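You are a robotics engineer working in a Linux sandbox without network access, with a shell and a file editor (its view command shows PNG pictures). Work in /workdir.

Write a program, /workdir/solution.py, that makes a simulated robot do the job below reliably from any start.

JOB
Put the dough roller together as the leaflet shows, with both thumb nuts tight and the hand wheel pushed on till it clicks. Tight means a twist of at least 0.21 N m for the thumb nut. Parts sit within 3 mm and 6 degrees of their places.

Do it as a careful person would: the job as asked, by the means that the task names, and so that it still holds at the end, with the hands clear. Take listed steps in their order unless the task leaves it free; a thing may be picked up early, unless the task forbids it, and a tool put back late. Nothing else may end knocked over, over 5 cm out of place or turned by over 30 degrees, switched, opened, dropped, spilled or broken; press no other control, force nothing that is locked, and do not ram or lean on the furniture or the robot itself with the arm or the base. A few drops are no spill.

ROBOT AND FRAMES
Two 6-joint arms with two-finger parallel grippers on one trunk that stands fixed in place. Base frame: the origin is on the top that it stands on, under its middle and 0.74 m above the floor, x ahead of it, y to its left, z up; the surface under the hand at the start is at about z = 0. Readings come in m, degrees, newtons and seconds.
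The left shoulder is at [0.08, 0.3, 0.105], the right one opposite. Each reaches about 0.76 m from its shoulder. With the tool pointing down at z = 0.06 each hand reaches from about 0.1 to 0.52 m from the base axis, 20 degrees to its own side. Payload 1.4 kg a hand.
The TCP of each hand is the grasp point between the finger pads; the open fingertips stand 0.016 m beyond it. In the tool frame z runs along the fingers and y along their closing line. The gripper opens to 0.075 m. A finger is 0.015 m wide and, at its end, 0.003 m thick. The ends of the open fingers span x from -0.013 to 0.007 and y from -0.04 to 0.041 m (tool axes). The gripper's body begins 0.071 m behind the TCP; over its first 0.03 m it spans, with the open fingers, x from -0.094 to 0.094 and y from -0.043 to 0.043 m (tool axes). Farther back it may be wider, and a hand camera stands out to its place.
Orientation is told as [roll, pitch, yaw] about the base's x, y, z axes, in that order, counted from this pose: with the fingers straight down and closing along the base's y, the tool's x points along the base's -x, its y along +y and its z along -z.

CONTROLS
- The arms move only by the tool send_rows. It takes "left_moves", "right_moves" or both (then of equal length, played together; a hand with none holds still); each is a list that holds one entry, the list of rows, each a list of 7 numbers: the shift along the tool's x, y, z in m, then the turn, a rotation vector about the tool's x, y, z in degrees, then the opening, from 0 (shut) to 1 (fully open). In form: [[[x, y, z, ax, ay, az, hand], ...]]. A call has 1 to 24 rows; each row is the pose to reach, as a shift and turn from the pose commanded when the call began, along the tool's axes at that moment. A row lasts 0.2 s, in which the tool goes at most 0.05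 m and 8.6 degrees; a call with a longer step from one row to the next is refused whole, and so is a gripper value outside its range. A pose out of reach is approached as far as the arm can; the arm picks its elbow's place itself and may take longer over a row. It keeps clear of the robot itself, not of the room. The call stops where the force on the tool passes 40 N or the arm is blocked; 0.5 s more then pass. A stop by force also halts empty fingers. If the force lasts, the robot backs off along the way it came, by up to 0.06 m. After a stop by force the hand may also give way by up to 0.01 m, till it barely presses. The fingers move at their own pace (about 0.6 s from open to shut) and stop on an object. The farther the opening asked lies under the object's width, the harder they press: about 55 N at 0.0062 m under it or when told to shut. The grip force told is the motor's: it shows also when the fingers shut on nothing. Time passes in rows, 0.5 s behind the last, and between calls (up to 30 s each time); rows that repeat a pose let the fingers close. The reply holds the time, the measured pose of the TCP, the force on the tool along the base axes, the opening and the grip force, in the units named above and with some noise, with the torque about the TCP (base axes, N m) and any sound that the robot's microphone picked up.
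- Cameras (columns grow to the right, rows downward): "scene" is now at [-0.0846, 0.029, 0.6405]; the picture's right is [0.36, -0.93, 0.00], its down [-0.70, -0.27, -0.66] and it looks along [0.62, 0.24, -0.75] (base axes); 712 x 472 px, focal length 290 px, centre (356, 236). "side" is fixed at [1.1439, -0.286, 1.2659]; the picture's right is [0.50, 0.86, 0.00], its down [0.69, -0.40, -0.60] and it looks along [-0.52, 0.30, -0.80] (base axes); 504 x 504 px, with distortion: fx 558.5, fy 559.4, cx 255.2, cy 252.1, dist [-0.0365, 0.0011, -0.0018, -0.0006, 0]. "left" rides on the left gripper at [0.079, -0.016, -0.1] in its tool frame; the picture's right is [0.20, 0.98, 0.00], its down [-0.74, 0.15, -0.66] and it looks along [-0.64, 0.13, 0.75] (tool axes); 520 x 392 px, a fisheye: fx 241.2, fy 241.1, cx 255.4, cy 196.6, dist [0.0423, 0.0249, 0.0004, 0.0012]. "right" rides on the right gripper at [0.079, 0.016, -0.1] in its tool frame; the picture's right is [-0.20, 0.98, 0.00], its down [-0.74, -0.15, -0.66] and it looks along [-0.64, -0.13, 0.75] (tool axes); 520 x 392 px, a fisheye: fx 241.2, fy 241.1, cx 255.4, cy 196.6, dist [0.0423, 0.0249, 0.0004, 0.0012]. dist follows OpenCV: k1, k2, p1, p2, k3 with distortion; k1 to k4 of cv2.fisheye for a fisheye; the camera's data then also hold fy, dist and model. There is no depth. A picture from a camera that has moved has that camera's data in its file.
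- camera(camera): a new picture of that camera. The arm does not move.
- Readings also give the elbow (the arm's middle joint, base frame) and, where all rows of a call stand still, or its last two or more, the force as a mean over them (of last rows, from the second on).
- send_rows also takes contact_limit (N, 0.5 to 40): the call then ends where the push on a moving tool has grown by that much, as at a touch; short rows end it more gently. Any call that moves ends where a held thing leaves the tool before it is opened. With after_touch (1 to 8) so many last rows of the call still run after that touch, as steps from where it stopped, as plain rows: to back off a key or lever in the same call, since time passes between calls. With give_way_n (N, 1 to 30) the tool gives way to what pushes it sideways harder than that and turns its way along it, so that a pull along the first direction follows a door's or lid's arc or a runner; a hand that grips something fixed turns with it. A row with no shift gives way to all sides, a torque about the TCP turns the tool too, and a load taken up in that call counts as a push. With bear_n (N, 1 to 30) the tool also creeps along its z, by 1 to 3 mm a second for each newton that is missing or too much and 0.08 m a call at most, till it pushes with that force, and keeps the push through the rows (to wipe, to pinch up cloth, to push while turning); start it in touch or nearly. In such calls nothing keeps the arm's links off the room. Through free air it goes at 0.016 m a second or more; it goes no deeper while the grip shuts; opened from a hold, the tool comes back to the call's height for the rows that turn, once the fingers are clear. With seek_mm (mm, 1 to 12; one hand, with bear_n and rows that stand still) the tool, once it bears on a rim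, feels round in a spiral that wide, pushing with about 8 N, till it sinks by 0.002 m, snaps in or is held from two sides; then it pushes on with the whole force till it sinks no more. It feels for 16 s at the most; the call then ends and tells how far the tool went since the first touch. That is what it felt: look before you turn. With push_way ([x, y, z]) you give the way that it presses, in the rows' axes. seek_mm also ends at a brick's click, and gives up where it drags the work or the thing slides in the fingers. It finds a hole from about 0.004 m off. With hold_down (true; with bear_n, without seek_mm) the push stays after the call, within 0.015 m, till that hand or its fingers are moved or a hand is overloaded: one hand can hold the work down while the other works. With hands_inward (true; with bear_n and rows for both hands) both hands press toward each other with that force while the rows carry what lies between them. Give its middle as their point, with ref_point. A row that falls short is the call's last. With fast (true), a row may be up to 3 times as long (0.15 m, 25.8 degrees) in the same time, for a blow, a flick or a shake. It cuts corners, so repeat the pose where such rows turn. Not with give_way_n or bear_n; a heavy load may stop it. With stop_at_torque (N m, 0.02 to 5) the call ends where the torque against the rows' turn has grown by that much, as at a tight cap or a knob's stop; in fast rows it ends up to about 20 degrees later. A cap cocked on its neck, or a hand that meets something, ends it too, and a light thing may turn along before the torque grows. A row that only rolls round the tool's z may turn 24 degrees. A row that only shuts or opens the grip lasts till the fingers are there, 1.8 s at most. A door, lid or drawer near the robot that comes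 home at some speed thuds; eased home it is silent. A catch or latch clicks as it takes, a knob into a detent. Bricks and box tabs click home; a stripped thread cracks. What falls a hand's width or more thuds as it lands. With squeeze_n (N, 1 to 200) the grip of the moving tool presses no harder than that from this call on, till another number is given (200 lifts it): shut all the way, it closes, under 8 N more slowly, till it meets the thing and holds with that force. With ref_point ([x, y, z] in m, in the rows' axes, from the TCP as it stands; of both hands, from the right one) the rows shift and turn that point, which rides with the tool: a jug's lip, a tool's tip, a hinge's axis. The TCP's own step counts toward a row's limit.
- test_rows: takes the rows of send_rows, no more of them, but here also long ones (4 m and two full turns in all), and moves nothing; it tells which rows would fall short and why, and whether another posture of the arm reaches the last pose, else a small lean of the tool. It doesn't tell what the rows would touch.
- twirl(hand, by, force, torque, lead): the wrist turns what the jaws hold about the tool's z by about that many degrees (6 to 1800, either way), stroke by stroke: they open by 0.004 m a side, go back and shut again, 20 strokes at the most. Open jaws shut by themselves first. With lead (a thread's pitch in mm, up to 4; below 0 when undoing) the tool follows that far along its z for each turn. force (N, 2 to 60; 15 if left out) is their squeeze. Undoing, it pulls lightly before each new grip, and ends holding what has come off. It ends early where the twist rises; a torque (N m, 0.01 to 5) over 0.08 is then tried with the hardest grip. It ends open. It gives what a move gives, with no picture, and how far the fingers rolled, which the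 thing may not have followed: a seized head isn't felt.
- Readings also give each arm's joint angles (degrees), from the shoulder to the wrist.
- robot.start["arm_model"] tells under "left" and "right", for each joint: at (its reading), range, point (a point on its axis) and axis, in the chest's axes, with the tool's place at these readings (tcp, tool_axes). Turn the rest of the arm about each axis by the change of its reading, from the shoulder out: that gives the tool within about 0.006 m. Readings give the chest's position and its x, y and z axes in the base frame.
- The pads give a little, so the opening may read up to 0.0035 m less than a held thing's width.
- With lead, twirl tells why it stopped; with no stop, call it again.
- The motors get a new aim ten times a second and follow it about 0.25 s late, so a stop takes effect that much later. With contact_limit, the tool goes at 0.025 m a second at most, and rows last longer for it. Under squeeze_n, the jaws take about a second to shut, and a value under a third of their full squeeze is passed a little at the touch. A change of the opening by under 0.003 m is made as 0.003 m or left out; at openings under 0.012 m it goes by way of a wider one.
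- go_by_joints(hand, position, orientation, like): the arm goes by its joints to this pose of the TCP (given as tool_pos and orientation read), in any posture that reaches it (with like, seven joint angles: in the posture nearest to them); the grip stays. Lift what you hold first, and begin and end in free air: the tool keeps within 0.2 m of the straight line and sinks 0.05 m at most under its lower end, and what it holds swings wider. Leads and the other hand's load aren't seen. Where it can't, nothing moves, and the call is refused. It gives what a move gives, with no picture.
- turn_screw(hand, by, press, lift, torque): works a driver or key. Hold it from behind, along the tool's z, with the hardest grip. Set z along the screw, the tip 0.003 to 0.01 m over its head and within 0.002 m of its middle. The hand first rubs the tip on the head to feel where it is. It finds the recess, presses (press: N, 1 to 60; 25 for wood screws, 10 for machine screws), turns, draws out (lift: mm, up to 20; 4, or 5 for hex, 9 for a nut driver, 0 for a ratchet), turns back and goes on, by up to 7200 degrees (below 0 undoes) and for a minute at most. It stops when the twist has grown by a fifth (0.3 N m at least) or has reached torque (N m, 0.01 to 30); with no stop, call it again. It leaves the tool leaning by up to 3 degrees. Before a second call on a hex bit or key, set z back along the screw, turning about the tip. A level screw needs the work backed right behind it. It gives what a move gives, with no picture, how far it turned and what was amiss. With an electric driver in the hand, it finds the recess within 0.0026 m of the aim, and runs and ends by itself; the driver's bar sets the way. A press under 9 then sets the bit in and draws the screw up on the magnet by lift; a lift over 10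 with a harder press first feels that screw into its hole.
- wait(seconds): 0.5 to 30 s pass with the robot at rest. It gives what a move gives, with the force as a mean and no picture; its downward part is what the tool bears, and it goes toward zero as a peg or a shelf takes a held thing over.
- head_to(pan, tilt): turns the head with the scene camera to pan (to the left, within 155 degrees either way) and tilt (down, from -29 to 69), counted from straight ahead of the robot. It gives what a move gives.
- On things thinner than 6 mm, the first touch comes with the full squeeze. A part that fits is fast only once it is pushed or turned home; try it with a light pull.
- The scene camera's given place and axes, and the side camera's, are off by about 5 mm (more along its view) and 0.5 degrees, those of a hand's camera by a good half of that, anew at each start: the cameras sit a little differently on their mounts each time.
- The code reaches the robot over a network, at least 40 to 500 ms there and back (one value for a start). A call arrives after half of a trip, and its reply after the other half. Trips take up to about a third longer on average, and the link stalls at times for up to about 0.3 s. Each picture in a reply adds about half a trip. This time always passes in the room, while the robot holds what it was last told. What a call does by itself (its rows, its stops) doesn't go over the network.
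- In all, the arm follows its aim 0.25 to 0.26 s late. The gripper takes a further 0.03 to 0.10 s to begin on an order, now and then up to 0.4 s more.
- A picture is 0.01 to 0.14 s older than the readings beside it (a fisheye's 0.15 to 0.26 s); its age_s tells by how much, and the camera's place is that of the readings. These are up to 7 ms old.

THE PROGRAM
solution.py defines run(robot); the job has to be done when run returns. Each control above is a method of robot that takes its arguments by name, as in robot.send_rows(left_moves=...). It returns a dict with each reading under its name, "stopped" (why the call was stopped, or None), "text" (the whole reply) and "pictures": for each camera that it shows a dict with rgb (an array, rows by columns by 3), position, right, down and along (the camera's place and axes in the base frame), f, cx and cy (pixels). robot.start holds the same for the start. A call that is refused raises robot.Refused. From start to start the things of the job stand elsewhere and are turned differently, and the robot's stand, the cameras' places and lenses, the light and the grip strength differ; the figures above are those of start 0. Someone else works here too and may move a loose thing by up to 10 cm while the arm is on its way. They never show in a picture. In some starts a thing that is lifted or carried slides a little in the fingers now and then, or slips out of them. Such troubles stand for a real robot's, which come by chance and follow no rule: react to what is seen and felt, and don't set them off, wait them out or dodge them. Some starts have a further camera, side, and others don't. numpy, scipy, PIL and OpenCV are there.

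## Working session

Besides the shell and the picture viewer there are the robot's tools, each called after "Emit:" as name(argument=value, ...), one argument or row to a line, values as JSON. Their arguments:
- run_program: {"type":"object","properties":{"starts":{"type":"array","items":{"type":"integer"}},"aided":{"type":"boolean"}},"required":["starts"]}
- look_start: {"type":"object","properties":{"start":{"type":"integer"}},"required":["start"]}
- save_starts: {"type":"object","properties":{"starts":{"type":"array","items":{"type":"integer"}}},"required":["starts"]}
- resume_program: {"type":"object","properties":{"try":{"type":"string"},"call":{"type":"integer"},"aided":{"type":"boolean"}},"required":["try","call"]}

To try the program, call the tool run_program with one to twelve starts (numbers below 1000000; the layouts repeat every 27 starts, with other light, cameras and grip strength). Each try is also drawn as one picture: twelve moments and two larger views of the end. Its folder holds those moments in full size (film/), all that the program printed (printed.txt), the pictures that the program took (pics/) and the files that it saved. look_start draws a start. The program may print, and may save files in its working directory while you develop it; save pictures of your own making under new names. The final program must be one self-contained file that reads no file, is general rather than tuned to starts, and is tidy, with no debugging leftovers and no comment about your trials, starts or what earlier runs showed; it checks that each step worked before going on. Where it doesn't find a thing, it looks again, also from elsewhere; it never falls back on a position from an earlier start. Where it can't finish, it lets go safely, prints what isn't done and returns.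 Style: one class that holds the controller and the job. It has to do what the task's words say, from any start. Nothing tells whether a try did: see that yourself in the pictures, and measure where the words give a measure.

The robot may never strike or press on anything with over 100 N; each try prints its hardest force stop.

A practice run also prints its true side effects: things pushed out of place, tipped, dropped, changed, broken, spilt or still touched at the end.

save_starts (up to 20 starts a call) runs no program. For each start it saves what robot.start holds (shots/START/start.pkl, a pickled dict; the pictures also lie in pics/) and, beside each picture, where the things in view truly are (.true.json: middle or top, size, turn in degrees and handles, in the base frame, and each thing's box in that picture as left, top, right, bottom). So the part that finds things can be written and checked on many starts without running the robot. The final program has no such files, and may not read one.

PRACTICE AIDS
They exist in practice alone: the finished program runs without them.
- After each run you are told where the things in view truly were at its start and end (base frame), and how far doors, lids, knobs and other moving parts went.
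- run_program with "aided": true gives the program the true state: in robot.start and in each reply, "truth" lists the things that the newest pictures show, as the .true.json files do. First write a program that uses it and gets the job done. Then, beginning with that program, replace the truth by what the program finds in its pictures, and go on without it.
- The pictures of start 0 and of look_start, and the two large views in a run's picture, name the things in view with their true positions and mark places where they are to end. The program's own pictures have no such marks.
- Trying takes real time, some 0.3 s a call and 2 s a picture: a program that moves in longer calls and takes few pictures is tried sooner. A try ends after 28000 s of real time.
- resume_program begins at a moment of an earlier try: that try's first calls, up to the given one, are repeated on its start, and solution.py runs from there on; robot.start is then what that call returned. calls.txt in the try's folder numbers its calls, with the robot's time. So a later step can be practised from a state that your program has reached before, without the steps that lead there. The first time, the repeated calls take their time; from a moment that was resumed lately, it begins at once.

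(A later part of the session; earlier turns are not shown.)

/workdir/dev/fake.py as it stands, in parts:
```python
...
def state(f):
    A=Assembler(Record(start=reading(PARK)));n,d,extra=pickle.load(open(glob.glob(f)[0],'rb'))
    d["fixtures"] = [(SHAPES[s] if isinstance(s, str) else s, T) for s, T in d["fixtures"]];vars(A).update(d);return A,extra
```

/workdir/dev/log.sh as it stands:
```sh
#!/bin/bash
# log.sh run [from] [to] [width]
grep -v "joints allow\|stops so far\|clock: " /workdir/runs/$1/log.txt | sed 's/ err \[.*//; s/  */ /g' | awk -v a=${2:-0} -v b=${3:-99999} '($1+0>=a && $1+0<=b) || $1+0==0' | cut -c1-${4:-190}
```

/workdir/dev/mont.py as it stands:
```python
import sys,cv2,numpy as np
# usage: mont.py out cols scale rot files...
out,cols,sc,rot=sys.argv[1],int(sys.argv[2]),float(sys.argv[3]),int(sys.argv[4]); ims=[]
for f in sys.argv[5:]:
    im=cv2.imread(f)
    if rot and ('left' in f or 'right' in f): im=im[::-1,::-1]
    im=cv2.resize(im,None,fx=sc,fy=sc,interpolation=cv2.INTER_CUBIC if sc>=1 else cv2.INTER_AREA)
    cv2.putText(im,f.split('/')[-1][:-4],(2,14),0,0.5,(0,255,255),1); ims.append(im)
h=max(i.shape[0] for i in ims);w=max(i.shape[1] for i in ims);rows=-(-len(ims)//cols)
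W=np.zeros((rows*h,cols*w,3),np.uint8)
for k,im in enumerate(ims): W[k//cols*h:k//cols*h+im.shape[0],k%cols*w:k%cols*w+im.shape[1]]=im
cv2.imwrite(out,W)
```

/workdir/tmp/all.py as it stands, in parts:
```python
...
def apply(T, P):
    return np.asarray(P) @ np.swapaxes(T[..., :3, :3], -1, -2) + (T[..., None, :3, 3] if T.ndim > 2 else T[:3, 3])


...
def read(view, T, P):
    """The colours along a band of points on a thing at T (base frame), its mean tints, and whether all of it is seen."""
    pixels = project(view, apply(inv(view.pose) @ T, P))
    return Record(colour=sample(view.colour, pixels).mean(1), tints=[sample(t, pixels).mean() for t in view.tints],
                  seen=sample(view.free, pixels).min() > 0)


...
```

View /workdir/runs/027_start2/film.png

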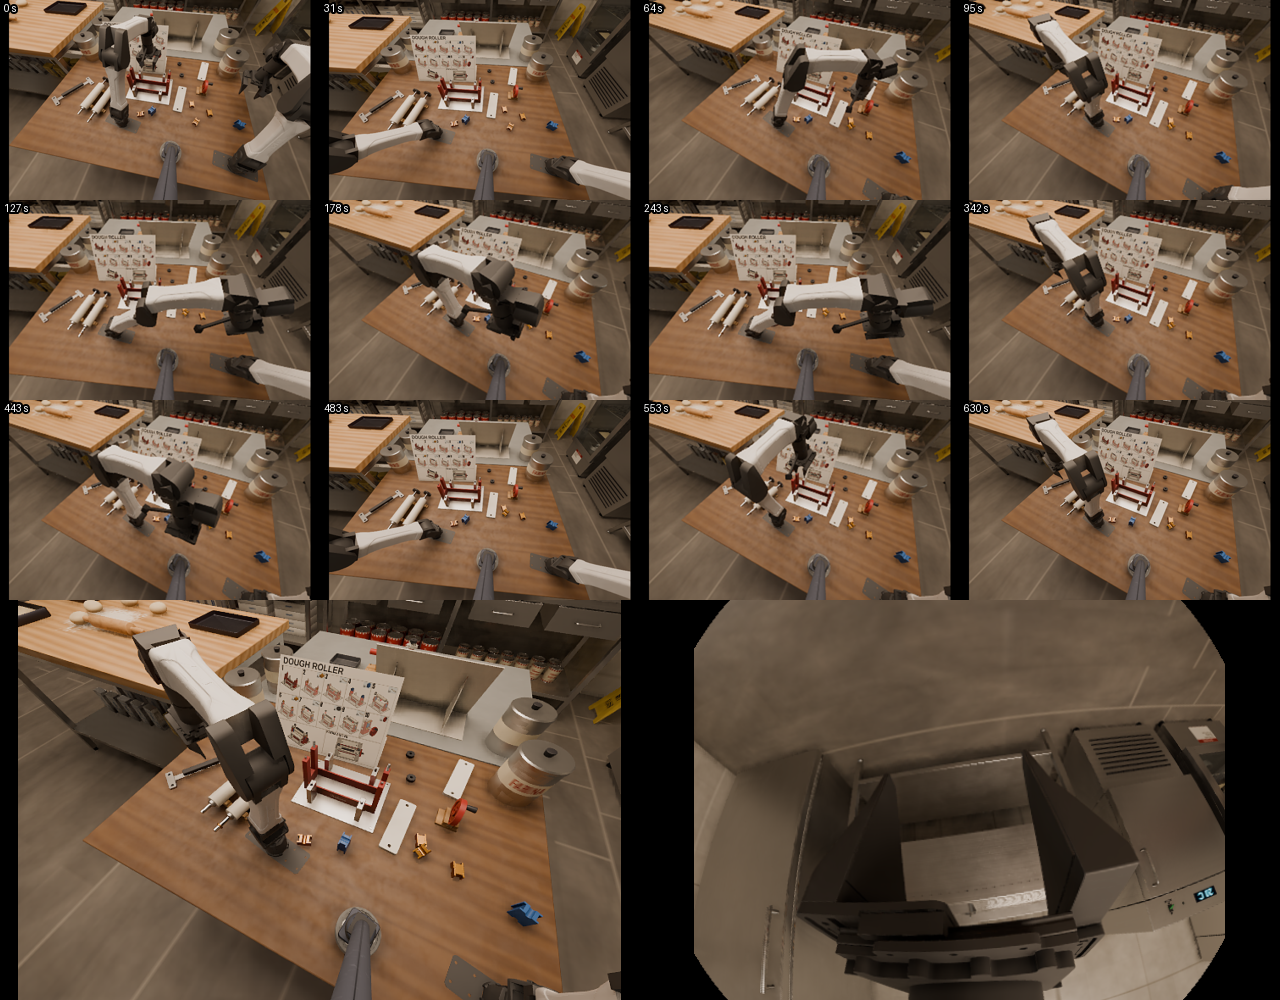

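```bash
cd /workdir && for s in 19 23 26; do echo "=== $s"; dev/log.sh 027_start$s 0 400 200 | grep -v "route\|tins" | head -60; done
```

```text
=== 19
 0 sight left frame q 0.87 n 1103 [-0.21 -0.41 -0.1 -0.01 0.04 -0.08]
 2 sight right frame q 0.61 n 99 [ 0.42 0.47 0.12 -0.02 -0.08 0.06]
 4 search ['bearing', 'drive roller']
 9 known wheel(196,-118) plate(312,-305) plate(167,142) block(91,12) block(-44,-114) beari(27,91) beari(70,168) cap(116,-177) nut(175,-252)
 11 known wheel(196,-118) plate(312,-305) plate(167,142) block(91,12) block(-44,-114) beari(27,91) beari(70,168) cap(116,-177) nut(175,-252) drive(559,291) upper(593,364) bridg(666,503) nut(12,-165)
 17 known wheel(196,-118) plate(312,-305) plate(167,142) block(91,12) block(-44,-114) beari(27,91) beari(70,168) cap(116,-177) nut(175,-252) drive(559,291) upper(593,364) bridg(666,503) nut(12,-165) c
 17 missing {}
 17 ===== bearing [ 0. 116. 49.9] clock 49.0 real 76
 17 pick left bearing at [27.72 91.07 0. ] yaw -26 merit -1.39 z [ 0.77 0. -0.64] stop None
 19 sight left bearing q 0.90 n 200 [ 2.11 -4.34 0.02 0.01 -0.07 -0.86]
 20 trim False [-0.56 -1.45 0.02 0.07 0.07 -0.05] -> [-0.56 -1.45 0.02 0.07 0.07 -0.05]
 21 trim False [-0.38 -0.43 -0.02 0.02 -0.01 -0.04] -> [-0.38 -0.43 -0.02 0.02 -0.01 -0.04]
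 23 picked True F [-2. -0. -2.] w 25.1
 23 put_in
 24 REACH ["left hand out of reach, approached as far as the arm can: row 5 (row 5: the arm would meet the robot's body; short by 0.005 m and 2.0 degrees)"]
 26 REACH ["left hand out of reach, approached as far as the arm can: row 2 (row 2: the arm would meet the robot's body; short by 0.007 m and 1.0 degrees)"]
 27 TRAVEL FAILED [ -7.15 8.76 92.27 38.31 -25.69 29.18] [-117.79 -9.31 129.18 68.47 48.92 -89.89]
 28 held True q 0.90 n 139 [-0.15 -0.24 -1.03 0.61 0.51 0.26]
 28 sight left frame q 0.86 n 627 [-0. 0.06 -0.45 -0.01 0.02 -0. ]
 29 REACH ["left hand out of reach, approached as far as the arm can: row 6 (row 6: the arm would meet the robot's body; short by 0.004 m and 0.0 degrees)"]
 30 trim True [439.24 99.61 82.88 -5.11 -1.44 -18.66] -> [286.24 -31.02 53.4 -18.65 1.69 -36.33]
 31 held True q 0.89 n 138 [-0.01 -0.15 0.4 0.41 0.12 0.18]
 31 sight left frame q 0.80 n 999 [ 0.04 -0.15 -0.41 0.03 0.1 0.04]
 34 STOPPED send_rows stopped in row 20 (left hand): the force on the tool passed its limit at 53 N (the readings are from after the stop); the commanded pose is now the measured one
 35 trim True [287.49 -32.62 54.15 -18.27 2.02 -35.8 ] -> [ 157.81 -486.47 119.68 -34.42 10.24 -71. ]
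 36 held True q 0.86 n 133 [ 0.38 -0.36 -0.52 0.67 0.6 0.31]
 36 sight left frame q 0.00 n 0 None
 37 REACH ["left hand out of reach, approached as far as the arm can: row 13 (row 13: the arm would meet the robot's body; short by 0.009 m and 1.0 degrees)"]
 38 trim True [ 158.22 -485.89 119.92 -34.34 9.36 -70.51] -> [ 339.55 -152.88 45.49 -27.25 -9.11 -20.58]
 39 held True q 0.84 n 149 [-0.53 0.29 0.64 -0.06 -1.01 0.6 ]
 39 sight left frame q 0.50 n 351 None
 42 trim True [ 338.69 -152.88 45.68 -27.1 -8.07 -20. ] -> [16.86 13.43 9.98 8.07 5.87 1.57]
 42 let_down from [-17.2 -13.42 84.22 -8.18 -6.66 -1.52]
 44 held True q 0.85 n 132 [-0.03 -0.09 0.57 -0.29 0.87 -0.08]
 44 sight left frame q 0.85 n 729 [-0.12 -0.04 0.03 -0.01 -0.02 0.03]
 44 wiggle from [-13.27 -18.09 79.56 -7.96 -5.34 -2.32] F [-3. -2. -1.] w 25.1
 47 held True q 0.86 n 119 [-0.08 0.25 0.41 -0.61 0.87 -0.1 ]
 47 sight left frame q 0.88 n 963 [-0.19 0.72 0.07 0.11 0.04 0.21]
 47 let_down False at [ -9.94 -20.8 70.04 -2.21 1.61 -3.79] F [-6. -4. -4.] w 25.1
 49 held True q 0.89 n 133 [ 0.51 -0.02 -0.44 0.22 0.28 -0.13]
 49 sight left frame q 0.89 n 941 [ 0.22 0.2 0.15 0.05 -0.01 0.07]
 52 trim True [ 9.97 19.03 8.68 1.91 -3.51 3.65] -> [-1.88 -3.74 0.5 1.12 -1.05 0.18]
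 53 held True q 0.88 n 128 [ 0.07 -0.02 -0.19 -0.02 -0.49 0.33]
 53 sight left frame q 0.84 n 747 [-1.26 -1.13 0.58 -0.05 0.04 -0.15]
 56 trim True [-3.22 -5.86 0.89 1.14 -0.44 0.05] -> [-1.71 -0.29 -1.62 2.6 -0.54 1.21]
 57 held True q 0.92 n 134 [ 0.29 -0.14 -0.08 0.42 0.95 -0.19]
 57 sight left frame q 0.83 n 748 [-0.85 -1.01 0.42 -0.08 0.05 -0.12]
 59 trim True [-1.24 -0.44 -1.59 2.18 -1.47 1.44] -> [-0.52 0.06 -1.5 2.61 -2.02 1.02]
 60 held True q 0.88 n 129 [ 0.47 -0. -0.1 -0.07 1.06 -0.24]
 60 sight left frame q 0.85 n 772 [-0.6 -0.88 0.44 -0.11 0.06 -0.13]
 60 trim False [-0.04 -0.22 -1.16 1.94 -2.87 0.8 ] -> [-0.04 -0.22 -1.16 1.94 -2.87 0.8 ]
 60 let_down from [-1.44 1.5 95.36 -2.04 2.07 -0.78]
 62 held True q 0.81 n 79 [ 1.09 -0.18 -0.81 0.12 1.25 -0.45]
 62 sight left frame q 0.84 n 818 [-0.47 -0.39 0.32 -0.03 0.04 -0.01]
 64 held True q 0.52 n 42 [-0.14 0.68 -0.83 -0.42 0.2 -0.26]
 64 sight left frame q 0.67 n 592 [-0.47 -0.79 0.05 -0.03 0.02 0.02]
 64 wiggle from [-0.44 1.15 13.6 -0.4 -0.74 -0.57] F [-3. 3. 7.] w 25.1
 67 held True q 0.81 n 73 [-0.25 1.21 4.72 -0.8 4.96 -2.51]
 67 sight left frame q 0.62 n 523 [ 0.07 0.16 0.27 -0.03 0.04 0.01]
 67 let_down True at [ 3.07 -0.31 3. 2.47 4.56 2.31] F [-2. 1. -1.] w 25.1
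=== 23
 0 sight left frame q 0.79 n 1385 [ 0.37 -0.27 -0.31 -0.04 0.01 0.02]
 2 sight right frame q 0.30 n 66 None
 4 search ['bearing', 'drive roller']
 9 known wheel(453,-13) plate(545,-143) plate(169,208) block(178,-235) block(551,48) beari(337,-1) cap(269,-86) cap(303,-147) beari(395,-165) nut(406,-287) nut(154,-112)
 11 known wheel(453,-13) plate(545,-143) plate(169,208) block(178,-235) block(551,48) beari(337,-1) cap(269,-86) cap(303,-147) beari(395,-165) nut(406,-287) nut(154,-112) drive(378,442) upper(380,522)
 11 missing {}
 11 ===== bearing [ 0. 116. 49.9] clock 29.9 real 51
 11 pick left bearing at [337.51 -1.58 0. ] yaw -81 merit -0.71 z [ 0.26 0. -0.97] stop None
 14 sight left bearing q 0.70 n 138 [ 1.99 2.55 0.02 -0.04 -0.03 0.3 ]
 15 trim False [ 1.55 -1.75 0.04 -0.2 -0.05 0.09] -> [ 1.55 -1.75 0.04 -0.2 -0.05 0.09]
 18 trim True [ 0.63 0.02 -2.73 0.18 0.1 0.07] -> [-0.23 1.26 -2.5 0.34 0.41 0.19]
 20 picked True F [ 2. -1. -2.] w 25.1
 20 put_in
 22 held True q 0.84 n 164 [-1.03 0.01 0.2 1.06 -3.12 0.8 ]
 22 sight left frame q 0.88 n 1281 [-0.2 -0.33 -0.2 0. 0. -0.03]
 24 held True q 0.61 n 124 [ 0.57 0.23 -0.15 -0.98 1.76 -0.06]
 24 sight left frame q 0.82 n 1221 [ 0.17 0.31 -0.14 0.02 0.01 0.03]
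 27 trim True [ 1.59 1.42 5.43 -0.97 -2.77 0.07] -> [-0.21 -0.16 0.5 -1.36 -1.44 0.44]
 28 held True q 0.82 n 158 [-0.1 0.14 0.03 -0.24 -0.3 -0.3 ]
 28 sight left frame q 0.82 n 1213 [ 0.1 0.25 0.01 -0.02 0.01 0.01]
 28 trim False [-0.29 -0.1 0.57 -1.54 -1.12 0.07] -> [-0.29 -0.1 0.57 -1.54 -1.12 0.07]
 28 let_down from [-0.33 0.08 93.62 1.62 0.12 -0.08]
 30 held True q 0.70 n 121 [-0.78 0.28 0.81 -0.47 -3.19 -0.44]
 30 sight left frame q 0.81 n 1221 [ 0.03 0.7 -0.04 -0.03 0.05 0.09]
 32 held True q 0.53 n 47 [ 0.97 -0.7 -1.16 -0.09 3.18 -0.21]
 32 sight left frame q 0.80 n 1031 [ 0.73 0.62 0.56 -0.07 -0.02 0.07]
 32 let_down True at [-0.93 -0.63 18.24 0.73 3. 0.19] F [5. 0. 3.] w 25.1
 32 let_go
 36 put True
 37 sight left frame q 0.81 n 1273 [ 0.01 0.39 -0.16 0.02 0.03 0.05]
 37 inspect bearing q [0.93 0.91 0.65 0.56 0.45 0.37 0.39 0.34 0.31 0.22 0.22 0.21 0.2 0.17 0.28 0.2 ] n 85 [ 0.05 -0.05 0.39 0.96 -0.34 -0.78]
 37 check True
 37 ===== bearing [ 0. -116. 49.9] clock 83.4 real 147
 37 pick left bearing at [ 395.88 -165.23 0. ] yaw 1 merit -1.07 z [ 0.71 0. -0.71] stop None
 40 sight left bearing q 0.77 n 155 [ 2.31 7.45 0.7 -0.02 -0.23 -0.32]
 41 picked False F [ 2. -5. 3.] w 40.9
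 41 search ['bearing']
 74 missing {'bearing': 1}
 74 pick left bearing at [269.88 -86.72 0. ] yaw 4 merit -0.77 z [ 0.34 0. -0.94] stop None
 78 sight left bearing q 0.86 n 173 [ 0.35 0.74 -0.03 0.05 -0.01 0.98]
 79 picked False F [ 1. -3. 1.] w 40.9
 79 search ['bearing']
 113 missing {'bearing': 1}
 113 pick left bearing at [ 303.6 -147.83 0. ] yaw -40 merit -0.78 z [ 0.34 0. -0.94] stop None
 117 sight left bearing q 0.78 n 156 [-1.31 2.57 0.01 -0.08 -0.06 -0.54]
 118 picked False F [-4. 7. -5.] w 40.9
 118 search ['bearing']
 152 missing {'bearing': 1}
 152 search ['bearing']
 184 missing {'bearing': 1}
 186 END fitted 1 clock 485.0 real 648
=== 26
 0 sight left frame q 0.76 n 700 [-0.65 -0.13 0.32 -0.07 0.02 0.07]
 2 sight right frame q 0.63 n 123 [-0.16 1.09 -0.05 -0.03 -0.02 0.01]
 4 search ['bearing', 'drive roller']
 9 known drive(336,329) wheel(282,-234) plate(284,-95) plate(231,-407) block(-26,-344) block(130,-58) cap(191,-186) cap(189,-240) beari(128,-228) beari(338,-344) nut(545,-12) nut(15,-136)
 11 known drive(336,329) wheel(282,-234) plate(284,-95) plate(231,-407) block(-26,-344) block(130,-58) cap(191,-186) cap(189,-240) beari(128,-228) beari(338,-344) nut(545,-12) nut(15,-136) upper(329,4
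 11 missing {}
 11 ===== bearing [ 0. 116. 49.9] clock 31.1 real 50
 11 pick right bearing at [ 338.04 -344.27 0. ] yaw -34 merit -2.17 z [ 0.09 0. -1. ] stop [0.16 0.1 ]
 14 sight right bearing q 0.82 n 157 [-4.6 1.82 0.16 -0.03 -0.08 -0.5 ]
 15 trim False [-0.26 -0.1 -0.27 0.01 -0.18 -0.29] -> [-0.26 -0.1 -0.27 0.01 -0.18 -0.29]
 16 trim False [ 0.6 0.19 -0.19 -0.02 -0.04 -0.2 ] -> [ 0.6 0.19 -0.19 -0.02 -0.04 -0.2 ]
 18 picked True F [-0. 0. -1.] w 25.1
 18 put_down
 21 held True q 0.81 n 152 [ 0.12 -0.2 -0.5 -0.05 1.27 0.41]
 23 let_go
 26 pick left bearing at [159.72 102.82 0. ] yaw 0 merit -0.67 z [ 0.26 0. -0.97] stop None
 32 sight left bearing q 0.88 n 168 [ 1.82 -5.78 0.01 -0.12 0.11 -1.09]
 34 trim True [ 1.41 -3.44 0.87 -0.87 -0.49 0.04] -> [-0.01 0.05 0.48 -0.12 -0.14 0.03]
 35 trim False [-0.3 -1. 1.13 -0.32 -0.05 -0.11] -> [-0.3 -1. 1.13 -0.32 -0.05 -0.11]
 37 picked True F [-0. -0. -1.] w 25.1
 37 put_in
 39 held True q 0.84 n 161 [-0.46 0.3 -0. 0. -0.25 0.01]
 39 sight left frame q 0.87 n 1226 [-0.73 0.14 -0.68 0.01 0.11 -0.02]
 41 held True q 0.87 n 169 [ 0.24 -0.15 -0.2 0.12 1.06 0.17]
 41 sight left frame q 0.86 n 1308 [-0.17 0.03 -0.01 0.01 0.05 0.02]
 44 trim True [ 2.11 -0.5 5. -0.61 -1.93 0.05] -> [ 0.15 -0.37 0.75 -0.03 -0.68 -0.63]
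 45 held True q 0.81 n 157 [ 0.01 -0. -0.03 0.29 -0.22 -0.1 ]
 45 sight left frame q 0.88 n 1319 [ 0.44 0.61 -0.14 0.03 0. 0.13]
 45 trim False [ 0.56 0.51 0.64 0.36 -0.58 -0.47] -> [ 0.56 0.51 0.64 0.36 -0.58 -0.47]
 45 let_down from [-1.25 -0.31 93.55 -0.76 -0.52 0.48]
 47 held True q 0.87 n 138 [ 0.09 -0.03 -0.26 0.24 -0.19 -0.49]
 47 sight left frame q 0.87 n 1336 [-0.56 -0.12 -0.35 -0. 0.1 -0.05]
 49 held True q 0.76 n 55 [ 0.28 0.05 0.33 0.55 1.27 -0.2 ]
 49 sight left frame q 0.83 n 1053 [-0.06 -0.16 0.27 -0.02 -0.01 0.02]
 49 let_down True at [ 0.61 0.57 16.75 -0.44 1.04 -0.09] F [-1. 0. -1.] w 25.1
 49 let_go
 53 put True
 54 sight left frame q 0.86 n 1320 [-0.01 0.34 0.01 0.02 0.02 0.08]
 54 inspect bearing q [0.93 0.78 0.7 0.68 0.5 0.46 0.4 0.36 0.29 0.3 0.3 0.3 0.3 0.22 0.26 0.23] n 84 [-0.05 0.77 -0.08 0.77 -0.33 -0.16]
 54 check True
 54 ===== bearing [ 0. -116. 49.9] clock 134.7 real 253
 54 shove [ 128. -228.84]
 57 sight right bearing q 0.72 n 92 [-3.91 3.33 0.07 0.02 0. 0.81]
 58 trim False [ 0.2 0.11 0.59 -0.02 -0.26 -0.1 ] -> [ 0.2 0.11 0.59 -0.02 -0.26 -0.1 ]
 61 trim True [ 0.14 -0.02 -2.37 0.4 -0.56 -0.08] -> [ 1.4 -0.51 -2.12 0.4 -0.87 -0.37]
 65 known drive(336,329) wheel(282,-234) plate(284,-95) plate(231,-407) block(-26,-344) block(130,-58) cap(191,-186) cap(189,-240) nut(545,-12) nut(15,-136) upper(329,413) bridg(441,532) beari(127,-27
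 65 pulled True
 65 shove [ 127.24 -276.82]
 65 pulled False
 66 END fitted 1 clock 171.4 real 308
```

```bash
cd /workdir && for s in 4; do echo "=== $s"; dev/log.sh 027_start$s 0 4000 200 | grep  "=====\|LOST\|check False\|STOPPED\|REACH\|FAILED\|picked False\|put False" | head -80; done; grep -n "===== plate" runs/027_start*/log.txt
```

```text
=== 4
 13 ===== bearing [ 0. 116. 49.9] clock 39.3 real 64
 43 ===== bearing [ 0. -116. 49.9] clock 98.8 real 171
 72 ===== drive roller [ 0. 0. 69.9] clock 151.7 real 286
 98 ===== block [ 0. 116. 69.9] clock 200.3 real 375
 118 ===== block [ 0. -116. 69.9] clock 236.5 real 438
 125 LOST block w 0.0 at [ 389.97 -347.74 35.75]
 128 picked False F [-1. 1. -3.] w 41.2
 140 TRAVEL FAILED [ 54.79 nan nan nan -30.74 39.64] [ -8.64 6.55 112.61 29.24 25.37 -39.94]
 229 ===== upper roller [ 0. 0. 117.9] clock 477.3 real 923
 255 ===== cap [ 0. 116. 117.9] clock 527.6 real 1021
 276 ===== cap [ 0. -116. 117.9] clock 565.5 real 1098
 297 ===== bridge [ 0. 0. 138.1] clock 603.0 real 1183
 338 ===== nut [ 28.3 116. 146.2] clock 680.8 real 1388
 500 STOPPED send_rows stopped in row 24 (left hand): the held thing left the tool; the commanded pose is now the measured one
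 530 ===== nut [ 28.3 -116. 146.2] clock 1042.7 real 2156
 721 ===== plate [68. 0. 77.8] clock 1433.0 real 2957
 751 check False
 882 put False
1030 put False
1134 put False
1142 picked False F [ 0. -0. 2.] w 71.5
1271 put False
runs/027_start0/log.txt:711: 822 ===== plate [68.   0.  77.8] clock 1844.7 real 3618
runs/027_start0/log.txt:740: 847 ===== plate [-68.    0.   77.8] clock 1892.6 real 3723
runs/027_start1/log.txt:582: 612 ===== plate [68.   0.  77.8] clock 1423.1 real 2933
runs/027_start1/log.txt:612: 638 ===== plate [-68.    0.   77.8] clock 1482.2 real 3058
runs/027_start15/log.txt:623: 699 ===== plate [68.   0.  77.8] clock 1578.4 real 3363
runs/027_start15/log.txt:718: 810 ===== plate [-68.    0.   77.8] clock 1840.3 real 3966
runs/027_start25/log.txt:579: 688 ===== plate [68.   0.  77.8] clock 1427.3 real 2791
runs/027_start25/log.txt:612: 723 ===== plate [-68.    0.   77.8] clock 1506.6 real 2945
runs/027_start4/log.txt:637: 721 ===== plate [68.   0.  77.8] clock 1433.0 real 2957
runs/027_start7/log.txt:641: 702 ===== plate [68.   0.  77.8] clock 1435.3 real 2896
runs/027_start7/log.txt:671: 732 ===== plate [-68.    0.   77.8] clock 1499.8 real 3039
runs/027_start8/log.txt:603: 669 ===== plate [68.   0.  77.8] clock 1495.9 real 3013
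runs/027_start8/log.txt:671: 744 ===== plate [-68.    0.   77.8] clock 1660.2 real 3433
```

```bash
cd /workdir && dev/log.sh 027_start4 118 230 200 | grep -v "route\|tins" | cut -c1-150 | head -50;  dev/log.sh 027_start4 721 800 170 | grep -v "route\|tins\|sight left frame"
```

```text
 0 sight left frame q 0.86 n 1562 [-0.46 0.18 0.05 0.08 0.01 -0.01]
 118 sight left frame q 0.82 n 906 [ 0.19 0.01 -0.07 0.01 -0.01 0.01]
 118 inspect block q [0.8 0.54 0.48 0.45 0.45 0.42 0.32 0.39 0.34 0.33 0.37 0.23 0.23] n 128 [-0.04 0.14 0.07 0.06 -0.11 -0.27]
 118 check True
 118 ===== block [ 0. -116. 69.9] clock 236.5 real 438
 118 pick right block at [ 388.31 -350.69 0. ] yaw -140 merit -0.91 z [-0.64 0. -0.77] stop None
 122 sight right block q 0.55 n 148 [ 7.14 7.48 -2.89 -0.24 -0. -6.24]
 123 trim False [ 1.64 -1.17 1.39 -0.38 -0.39 0.13] -> [ 1.64 -1.17 1.39 -0.38 -0.39 0.13]
 124 trim False [-0.27 0.89 1.24 0.15 -0.13 0.34] -> [-0.27 0.89 1.24 0.15 -0.13 0.34]
 125 LOST block w 0.0 at [ 389.97 -347.74 35.75]
 128 picked False F [-1. 1. -3.] w 41.2
 128 search ['block']
 133 known wheel(494,-148) plate(201,121) plate(418,-14) cap(232,-132) cap(406,-160) nut(569,49) nut(643,-54) upper(356,483) bridg(340,651) block(448,
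 133 missing {}
 133 pick right block at [ 448.77 -311.91 0. ] yaw 38 merit -1.19 z [ 0.64 0. -0.77] stop None
 136 sight right block q 0.90 n 376 [-8. -6.87 -2.47 -0.26 0.43 -2.36]
 137 trim False [ 0.72 -1.15 1.69 -0.14 -0.59 -0.03] -> [ 0.72 -1.15 1.69 -0.14 -0.59 -0.03]
 138 trim False [ 1.57 -1.95 -1.19 -0.09 -0.16 -0.17] -> [ 1.57 -1.95 -1.19 -0.09 -0.16 -0.17]
 140 picked True F [ 0. 0. -2.] w 24.6
 140 put_in
 140 TRAVEL FAILED [ 54.79 nan nan nan -30.74 39.64] [ -8.64 6.55 112.61 29.24 25.37 -39.94]
 141 held True q 0.81 n 294 [-1.95 -0.54 1. 0.33 -0.95 1.21]
 141 sight right frame q 0.61 n 265 [-0.84 -0.39 -2.25 -0.08 0.31 -0.11]
 144 trim True [-41.64 383.9 99.49 -0.64 0.76 -31.83] -> [ 57.83 9.81 22.59 -12.01 -7.73 -9.19]
 145 held True q 0.68 n 220 [ 1.54 -0.14 -0.38 0.34 3.36 0.56]
 145 sight right frame q 0.72 n 857 [ 0.6 -0.39 0.59 0.01 -0.04 -0.11]
 148 trim True [ 62.27 6.42 31.03 -11.36 -11.96 -9.78] -> [55.64 8.22 16.82 3.23 -8.78 -4.21]
 149 held True q 0.81 n 292 [-0.12 -0.13 0.34 -0.06 0.38 -0.26]
 149 sight right frame q 0.71 n 800 [ 0.13 -0.72 0.26 -0.02 -0.02 -0. ]
 152 trim True [55.09 6.81 17.37 3.33 -9.18 -4.35] -> [54.23 6.85 14.19 4.33 -7.85 -4.59]
 153 held True q 0.70 n 216 [ 0.02 0.01 0.09 -0.08 0.08 0.31]
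 153 sight right frame q 0.68 n 776 [ 0.21 -0.41 0.18 0. -0.01 -0.07]
 156 trim True [54.18 6.65 14.34 4.12 -7.97 -4.55] -> [53.3 6.57 8.95 4.8 -6.5 -4.45]
 156 let_down from [-53.57 -6.94 65.25 -4.21 6.12 4.44]
 158 held True q 0.82 n 296 [ 0. -0.07 -0.09 0.15 0.12 -0.22]
 158 sight right frame q 0.71 n 784 [-2.05 0.57 -0.72 -0.03 0.12 0.21]
 158 wiggle from [-53.2 -7.3 64.55 -4.52 6.41 4.63] F [ -7. -11. -6.] w 24.6
 161 held True q 0.83 n 299 [ 0.04 -0.02 0.05 -0. 0.19 -0.04]
 161 sight right frame q 0.71 n 827 [ 1.1 -0.4 0.05 0.04 0.03 -0.11]
 161 let_down False at [-55.79 -7.25 52.18 -3.19 8.7 5.27] F [-10. -0. 4.] w 24.6
 163 held True q 0.70 n 240 [ 0.3 0.06 -0.31 0.14 -0.15 0.23]
 163 sight right frame q 0.73 n 808 [ 1.27 -0.49 0.56 0.03 -0.1 -0.1 ]
 166 trim True [ 54.3 6.87 18.69 5.41 -10.24 -4.92] -> [ 53.79 6.76 14.28 4.1 -10.42 -4.54]
 167 held True q 0.74 n 252 [-1.19 -0.05 -0.1 0.17 -2.69 -0.44]
 167 sight right frame q 0.74 n 806 [ 0.4 -0.51 0.31 0.01 -0.03 -0.01]
 170 trim True [52.59 6.26 13.59 4.1 -7.66 -4.77] -> [51.79 5.7 7.88 3.71 -6.82 -4.56]
 171 held True q 0.81 n 289 [ 0.41 0.01 -0.16 0.05 0.83 0.21]
 171 sight right frame q 0.75 n 787 [-0.12 -0.02 -0.19 -0.02 -0. 0.04]
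 174 trim True [51.84 6.38 7.4 3.69 -7.62 -4.27] -> [ -7.51 -2.14 -16.02 0.82 4.34 1.09]
 175 held True q 0.75 n 251 [ 0.9 0.07 -0.12 -0.18 1.83 0.24]
 721 ===== plate [68. 0. 77.8] clock 1433.0 real 2957
 721 pick left plate at [201.92 121.82 0. ] yaw 10 merit -1.18 z [ 0. 0. -1.] stop None
 723 sight left plate q 0.95 n 294 [-1.9 -4.76 0.06 -0.18 0.02 0.03]
 724 trim False [ 0.69 1.39 1.07 -0.17 -0.23 -0.09] -> [ 0.69 1.39 1.07 -0.17 -0.23 -0.09]
 727 trim True [ 3.81 -4.17 0.5 -1.22 -0.75 -0.06] -> [ 2.93 -0.77 0.58 -0.66 -0.29 0.43]
 729 picked True F [ 0. 0. -2.] w 53.6
 729 put_in
 732 held True q 0.85 n 219 [ 0.8 0.23 -1.07 0.39 -0.04 0.16]
 734 trim True [ 1.07 -2.7 -5.19 -0.81 -1.45 0.2 ] -> [-0.27 -0.5 -0.44 -0.09 -1.84 0.25]
 735 held True q 0.86 n 222 [ 0.03 -0.08 -0.09 0.7 0.12 -0.02]
 736 trim True [-0.28 -1.85 -0.86 0.16 -1.16 0.28] -> [-0.13 0.06 -1.38 0.85 -1.25 0.03]
 737 held True q 0.86 n 221 [ 0.01 -0.03 -0.06 0.06 -0.01 0.03]
 740 trim True [-0.47 1.78 -1.53 0.85 -1.05 0.26] -> [ 1.14 -0.67 -1.4 0.46 -1.56 0.09]
 741 held True q 0.85 n 219 [-0.01 0.02 0. 0.33 0.11 -0.07]
 742 trim True [-0.32 -2.29 -1.88 0.36 -0.9 0.04] -> [ 0.51 -0.15 -0.01 0.86 -1.39 0.01]
 742 let_down from [-0.26 0.14 17.32 -1. 0.52 0. ]
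 744 held True q 0.85 n 220 [-0.06 -0.09 -0.1 0.3 -0.36 0.04]
 744 let_down True at [ 1.12 1.32 6.87 -0.41 1.68 0.27] F [-2. -0. 1.] w 53.6
 744 let_go
 748 put True
 749 inspect plate q [0.66 0.66 0.65] n 243 [-1. -0.02 7.8 -1.81 3.75 0.54]
 751 inspect plate q [0.56 0.56 0.54] n 131 [-0.63 -0.19 8.07 0.65 0.85 0. ]
 751 check False
 751 pick left plate at [418.31 -14.59 0. ] yaw -81 merit -5.64 z [ 0. 0.34 -0.94] stop None
 754 sight left plate q 0.99 n 202 [ 4.24 -2.73 -0.73 0.01 0.02 0.29]
 756 trim True [ 2.97 -1.67 2.78 -0.55 -0.82 -0.08] -> [ 0.52 1.52 5.01 -0.02 -0.56 0.04]
 759 trim True [ 5.13 -2.24 -1.73 -0.55 -0.72 0.33] -> [ 0.22 1.35 -1.14 -0.04 0.44 0.22]
 761 picked True F [-4. 4. -3.] w 53.3
 761 put_in
 764 held True q 0.98 n 193 [ 1.05 0.45 -1.59 -0.33 -0.15 -0.09]
 767 trim True [-1.21 0.73 -9.82 -0.21 -1.01 -0.36] -> [ 0.11 1.51 -5.79 0.12 -1.86 0.02]
 768 held True q 0.97 n 191 [ 0.47 -0.02 -0.08 0.2 -0.27 -0.07]
 771 trim True [ 0.17 1.05 -5.7 0.4 -2.05 0.02] -> [-1.79 0.86 -5.14 0.41 -1.96 0.08]
 772 held True q 0.98 n 194 [-0.52 0.32 -0.43 -0.06 0.14 0.25]
 775 trim True [-5.04 -5.48 3.58 -0.8 -2.46 -0.02] -> [-0.66 -0.25 2.16 0.5 -3.68 0.16]
 776 held True q 0.97 n 191 [-0.05 0. -0.37 -0.01 0.39 0.04]
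 779 trim True [-0.68 -0.34 1.79 0.11 -3.68 0.2 ] -> [-0.13 -0.19 2.06 0.41 -3.87 -0.04]
 779 let_down from [ 0.28 0.16 15.24 -0.69 3.04 0.05]
 781 held True q 0.98 n 193 [-0.09 0.05 -0.56 -0.04 0.63 0.06]
 781 wiggle from [ 0.61 -0.01 13.15 0.13 3.4 -0.05] F [-2. 0. 4.] w 53.3
 784 held True q 0.98 n 192 [-0.4 0.12 -1.69 -0.46 1.93 0.26]
 784 let_down False at [ 1.89 -2.23 14.36 0.73 -1.5 0.32] F [6. 0. 5.] w 53.3
 786 held True q 0.98 n 191 [ 0.08 -0.09 -0.19 0.23 -0.01 -0.08]
 789 trim True [ 3.25 2.05 -0.71 0.51 -2.35 0.35] -> [-0.49 0.84 -0.92 -0.12 -1.52 -0.06]
 790 held True q 0.97 n 190 [-0.1 0.04 0.09 0.02 -0.01 -0.02]
 793 trim True [-0.54 0.97 -0.88 -0.11 -1.54 -0.07] -> [ 2.16 -0.99 -1.07 -0.39 -2.09 0.07]
 794 held True q 0.89 n 175 [-0.27 -0. 0.02 -0.09 0.16 -0.01]
 797 trim True [-7.33 -2.13 -5.54 -0.17 -0.06 -0.08] -> [-4.57 -0.68 -4.29 0.24 -0.88 0.05]
 798 held True q 0.94 n 185 [-0.18 -0.02 0. 0.13 0.01 -0.04]
```

```bash
cd /workdir && ls runs/027_start4/o07[2-6]* ; python3 dev/mont.py tmp/m.jpg 3 0.5 0 $(ls runs/027_start4/o07[3-5]*.jpg | head -9)
```

```text
runs/027_start4/o0723.jpg
runs/027_start4/o0732.jpg
runs/027_start4/o0735.jpg
runs/027_start4/o0737.jpg
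runs/027_start4/o0741.jpg
runs/027_start4/o0744.jpg
runs/027_start4/o0749.jpg
runs/027_start4/o0751.jpg
runs/027_start4/o0754.jpg
runs/027_start4/o0764.jpg
runs/027_start4/o0768.jpg
```

```bash
cd /workdir && python3 dev/mont.py tmp/m.jpg 2 0.75 0 runs/027_start4/o0741.jpg runs/027_start4/o0744.jpg runs/027_start4/o0749.jpg runs/027_start4/o0751.jpg
```

```text
(no output)
```

View /workdir/tmp/m.jpg

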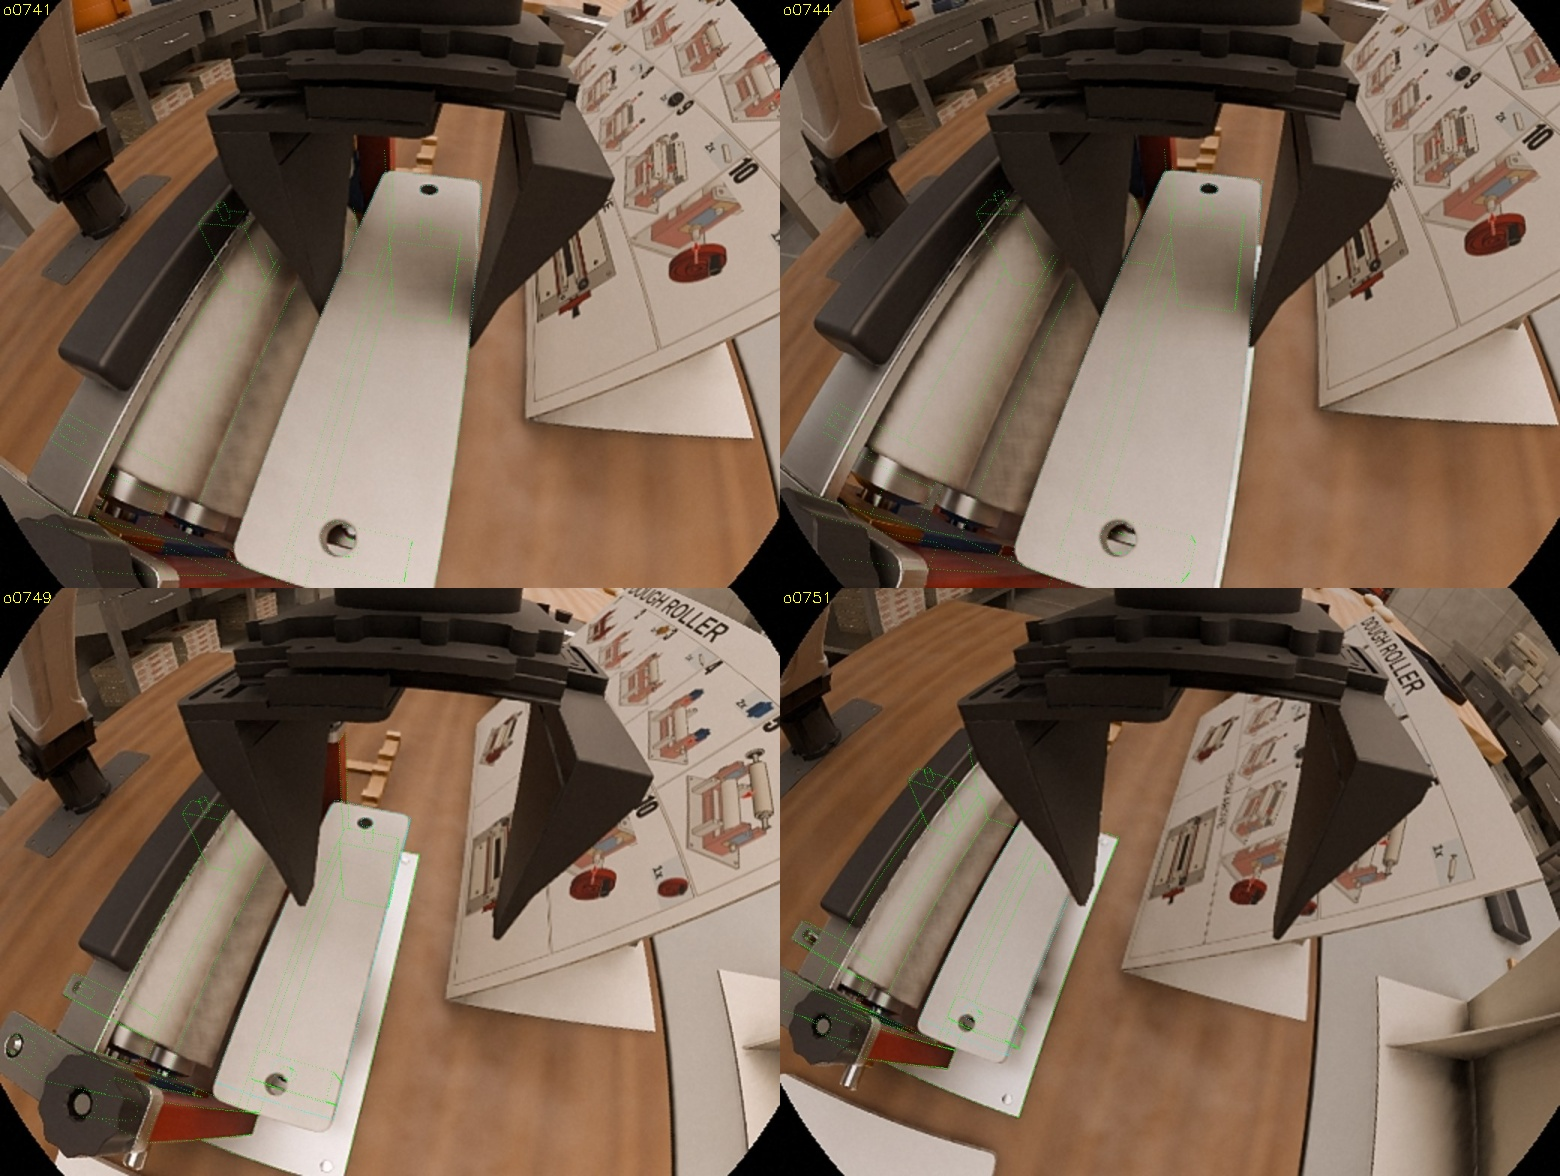

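```bash
cd /workdir && grep "sight left frame" runs/027_start4/log.txt | awk '$1>=715 && $1<=790' | sed 's/  */ /g' | cut -c1-200; cat > tmp/a1.py <<'E'
exec(open('/workdir/dev/fake.py').read())
A,e=state('/workdir/runs/027_start4/s0721*')
print(A.frame, apply(A.frame,[.068,0,.084]))
E
cat dev/lib.py; python3 tmp/a1.py
```

```text
 732 sight left frame q 0.73 n 90 [ 0.37 -0.45 0.51 -0.04 -0.12 0. ] err [ 0.63 1.65 -0.46 4.04 -0.83 -3.35] [8.96 0.17]
 735 sight left frame q 0.73 n 97 [ 0.27 -0.9 0.08 -0.01 -0.07 0.04] err [ 0.83 1.7 -0.46 4.07 -0.99 -3.12] [8.87 0.18]
 737 sight left frame q 0.80 n 106 [-0.16 0.4 0.05 0.01 0.04 0.15] err [ 0.79 1.71 -0.46 4.03 -0.98 -3.07] [8.85 0.17]
 741 sight left frame q 0.76 n 87 [-1.6 -1.12 -0.08 -0.11 0.26 0.12] err [ 0.79 1.71 -0.5 3.97 -0.9 -3.01] [8.84 0.18]
 744 sight left frame q 0.70 n 80 [-3.21 -1.42 -0.55 -0.05 0.48 -0.18] err [ 0.85 1.71 -0.58 3.91 -0.86 -3. ] [8.85 0.2 ]
 749 sight left frame q 0.84 n 394 [-2.4 4.99 -2.68 0.43 0.66 0.08] err [ 0.48 1.37 -0.79 3.83 -1.05 -3.33] [9.19 0.32]
 751 sight left frame q 0.82 n 365 [-0.93 2.79 -0.86 0.3 0.24 0.06] err [ 0.34 1.28 -0.83 3.68 -1.28 -3.48] [9.17 0.45]
 764 sight left frame q 0.27 n 15 None err [ 0.31 0.95 -0.9 3.84 -1.28 -3.44] [9.23 0.46]
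 768 sight left frame q 0.55 n 26 None err [ 0.31 0.95 -0.9 3.84 -1.28 -3.44] [9.23 0.46]
 772 sight left frame q 0.80 n 50 [-0.29 -0.74 1.17 -0.12 -0.09 -0.04] err [ 0.68 1.84 -0.68 3.31 -0.79 -3.21] [9.28 0.4 ]
 776 sight left frame q 0.44 n 25 None err [ 0.68 1.84 -0.68 3.31 -0.79 -3.21] [9.28 0.4 ]
 781 sight left frame q 0.37 n 21 None err [ 0.68 1.84 -0.68 3.31 -0.79 -3.21] [9.28 0.4 ]
 784 sight left frame q 0.43 n 24 None err [ 0.68 1.84 -0.68 3.31 -0.79 -3.21] [9.28 0.4 ]
 786 sight left frame q 0.45 n 25 None err [ 0.68 1.84 -0.68 3.31 -0.79 -3.21] [9.28 0.4 ]
 790 sight left frame q 0.35 n 21 None err [ 0.68 1.84 -0.68 3.31 -0.79 -3.21] [9.28 0.4 ]
import glob,json,pickle,sys,time
import os
_s=''.join(open(_f).read() for _f in sorted(glob.glob('/workdir/src/*.py')));open('/workdir/tmp/all.py','w').write(_s);exec(compile(_s,'/workdir/tmp/all.py','exec'))
np.set_printoptions(suppress=True,linewidth=170,precision=4)
def picture(path):
    d=json.load(open(path+'.json')); d['rgb']=cv2.imread(path+'.png')[...,::-1].copy(); return d
def sheet(ims,cols,out,gamma=1):
    h=max(i.shape[0] for i in ims);w=max(i.shape[1] for i in ims);rows=-(-len(ims)//cols)
    W=np.zeros((rows*h,cols*w,3),np.uint8)
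    for k,im in enumerate(ims): W[k//cols*h:k//cols*h+im.shape[0],k%cols*w:k%cols*w+im.shape[1]]=im
    cv2.imwrite(out,(255*(W[...,::-1]/255.)**gamma).astype(np.uint8))
COLS=[(0,255,0),(0,255,255),(255,0,255),(255,255,0)]
def draw(view,items,sc=2,crop=None,occ=True):
    "items: (shape, pose in camera frame)"
    im=cv2.resize(view.rgb,None,fx=sc,fy=sc,interpolation=cv2.INTER_CUBIC);im=(255*(im/255.)**.8).astype(np.uint8);us=[]
    for k,(sh,T) in enumerate(items):
        P=edges_in(view,sh,T,[it for j,it in enumerate(items) if j!=k] if occ else ())[0]
        if not len(P): us.append(np.zeros((0,2)));continue
        uv=project(view,apply(T,P));us.append(uv)
        for u in (uv+.5)*sc-.5: cv2.circle(im,(int(round(u[0])),int(round(u[1]))),0 if sc<4 else 1,COLS[k%4],-1)
    if crop is not None and len(us[0]):
        lo=np.maximum((us[0].min(0)-crop)*sc,0).astype(int);hi=((us[0].max(0)+crop)*sc).astype(int);im=im[lo[1]:hi[1],lo[0]:hi[0]]
    return im[::-1,::-1].copy() if view.fisheye else im
def tintim(v):
    C=np.array([[0,0,0],[255,255,255],[255,0,0],[0,80,255],[0,200,0],[255,200,0]]);im=np.clip(np.tensordot(v.tints,C,(0,0)),0,255).astype(np.uint8);im[v.free==0]//=4;im[v.free==0]+=40
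    return im[::-1,::-1].copy() if v.fisheye else im
def scenes(st): return [f[:-4] for f in sorted(glob.glob(glob.glob(f'/workdir/runs/00[789]_start{st}/pics')[0]+'/*scene.png'))]
[[ 0.9973 -0.0732  0.      0.3998]
 [ 0.0732  0.9973  0.      0.1856]
 [ 0.      0.      1.      0.    ]
 [ 0.      0.      0.      1.    ]] [0.4676 0.1906 0.084 ]
```

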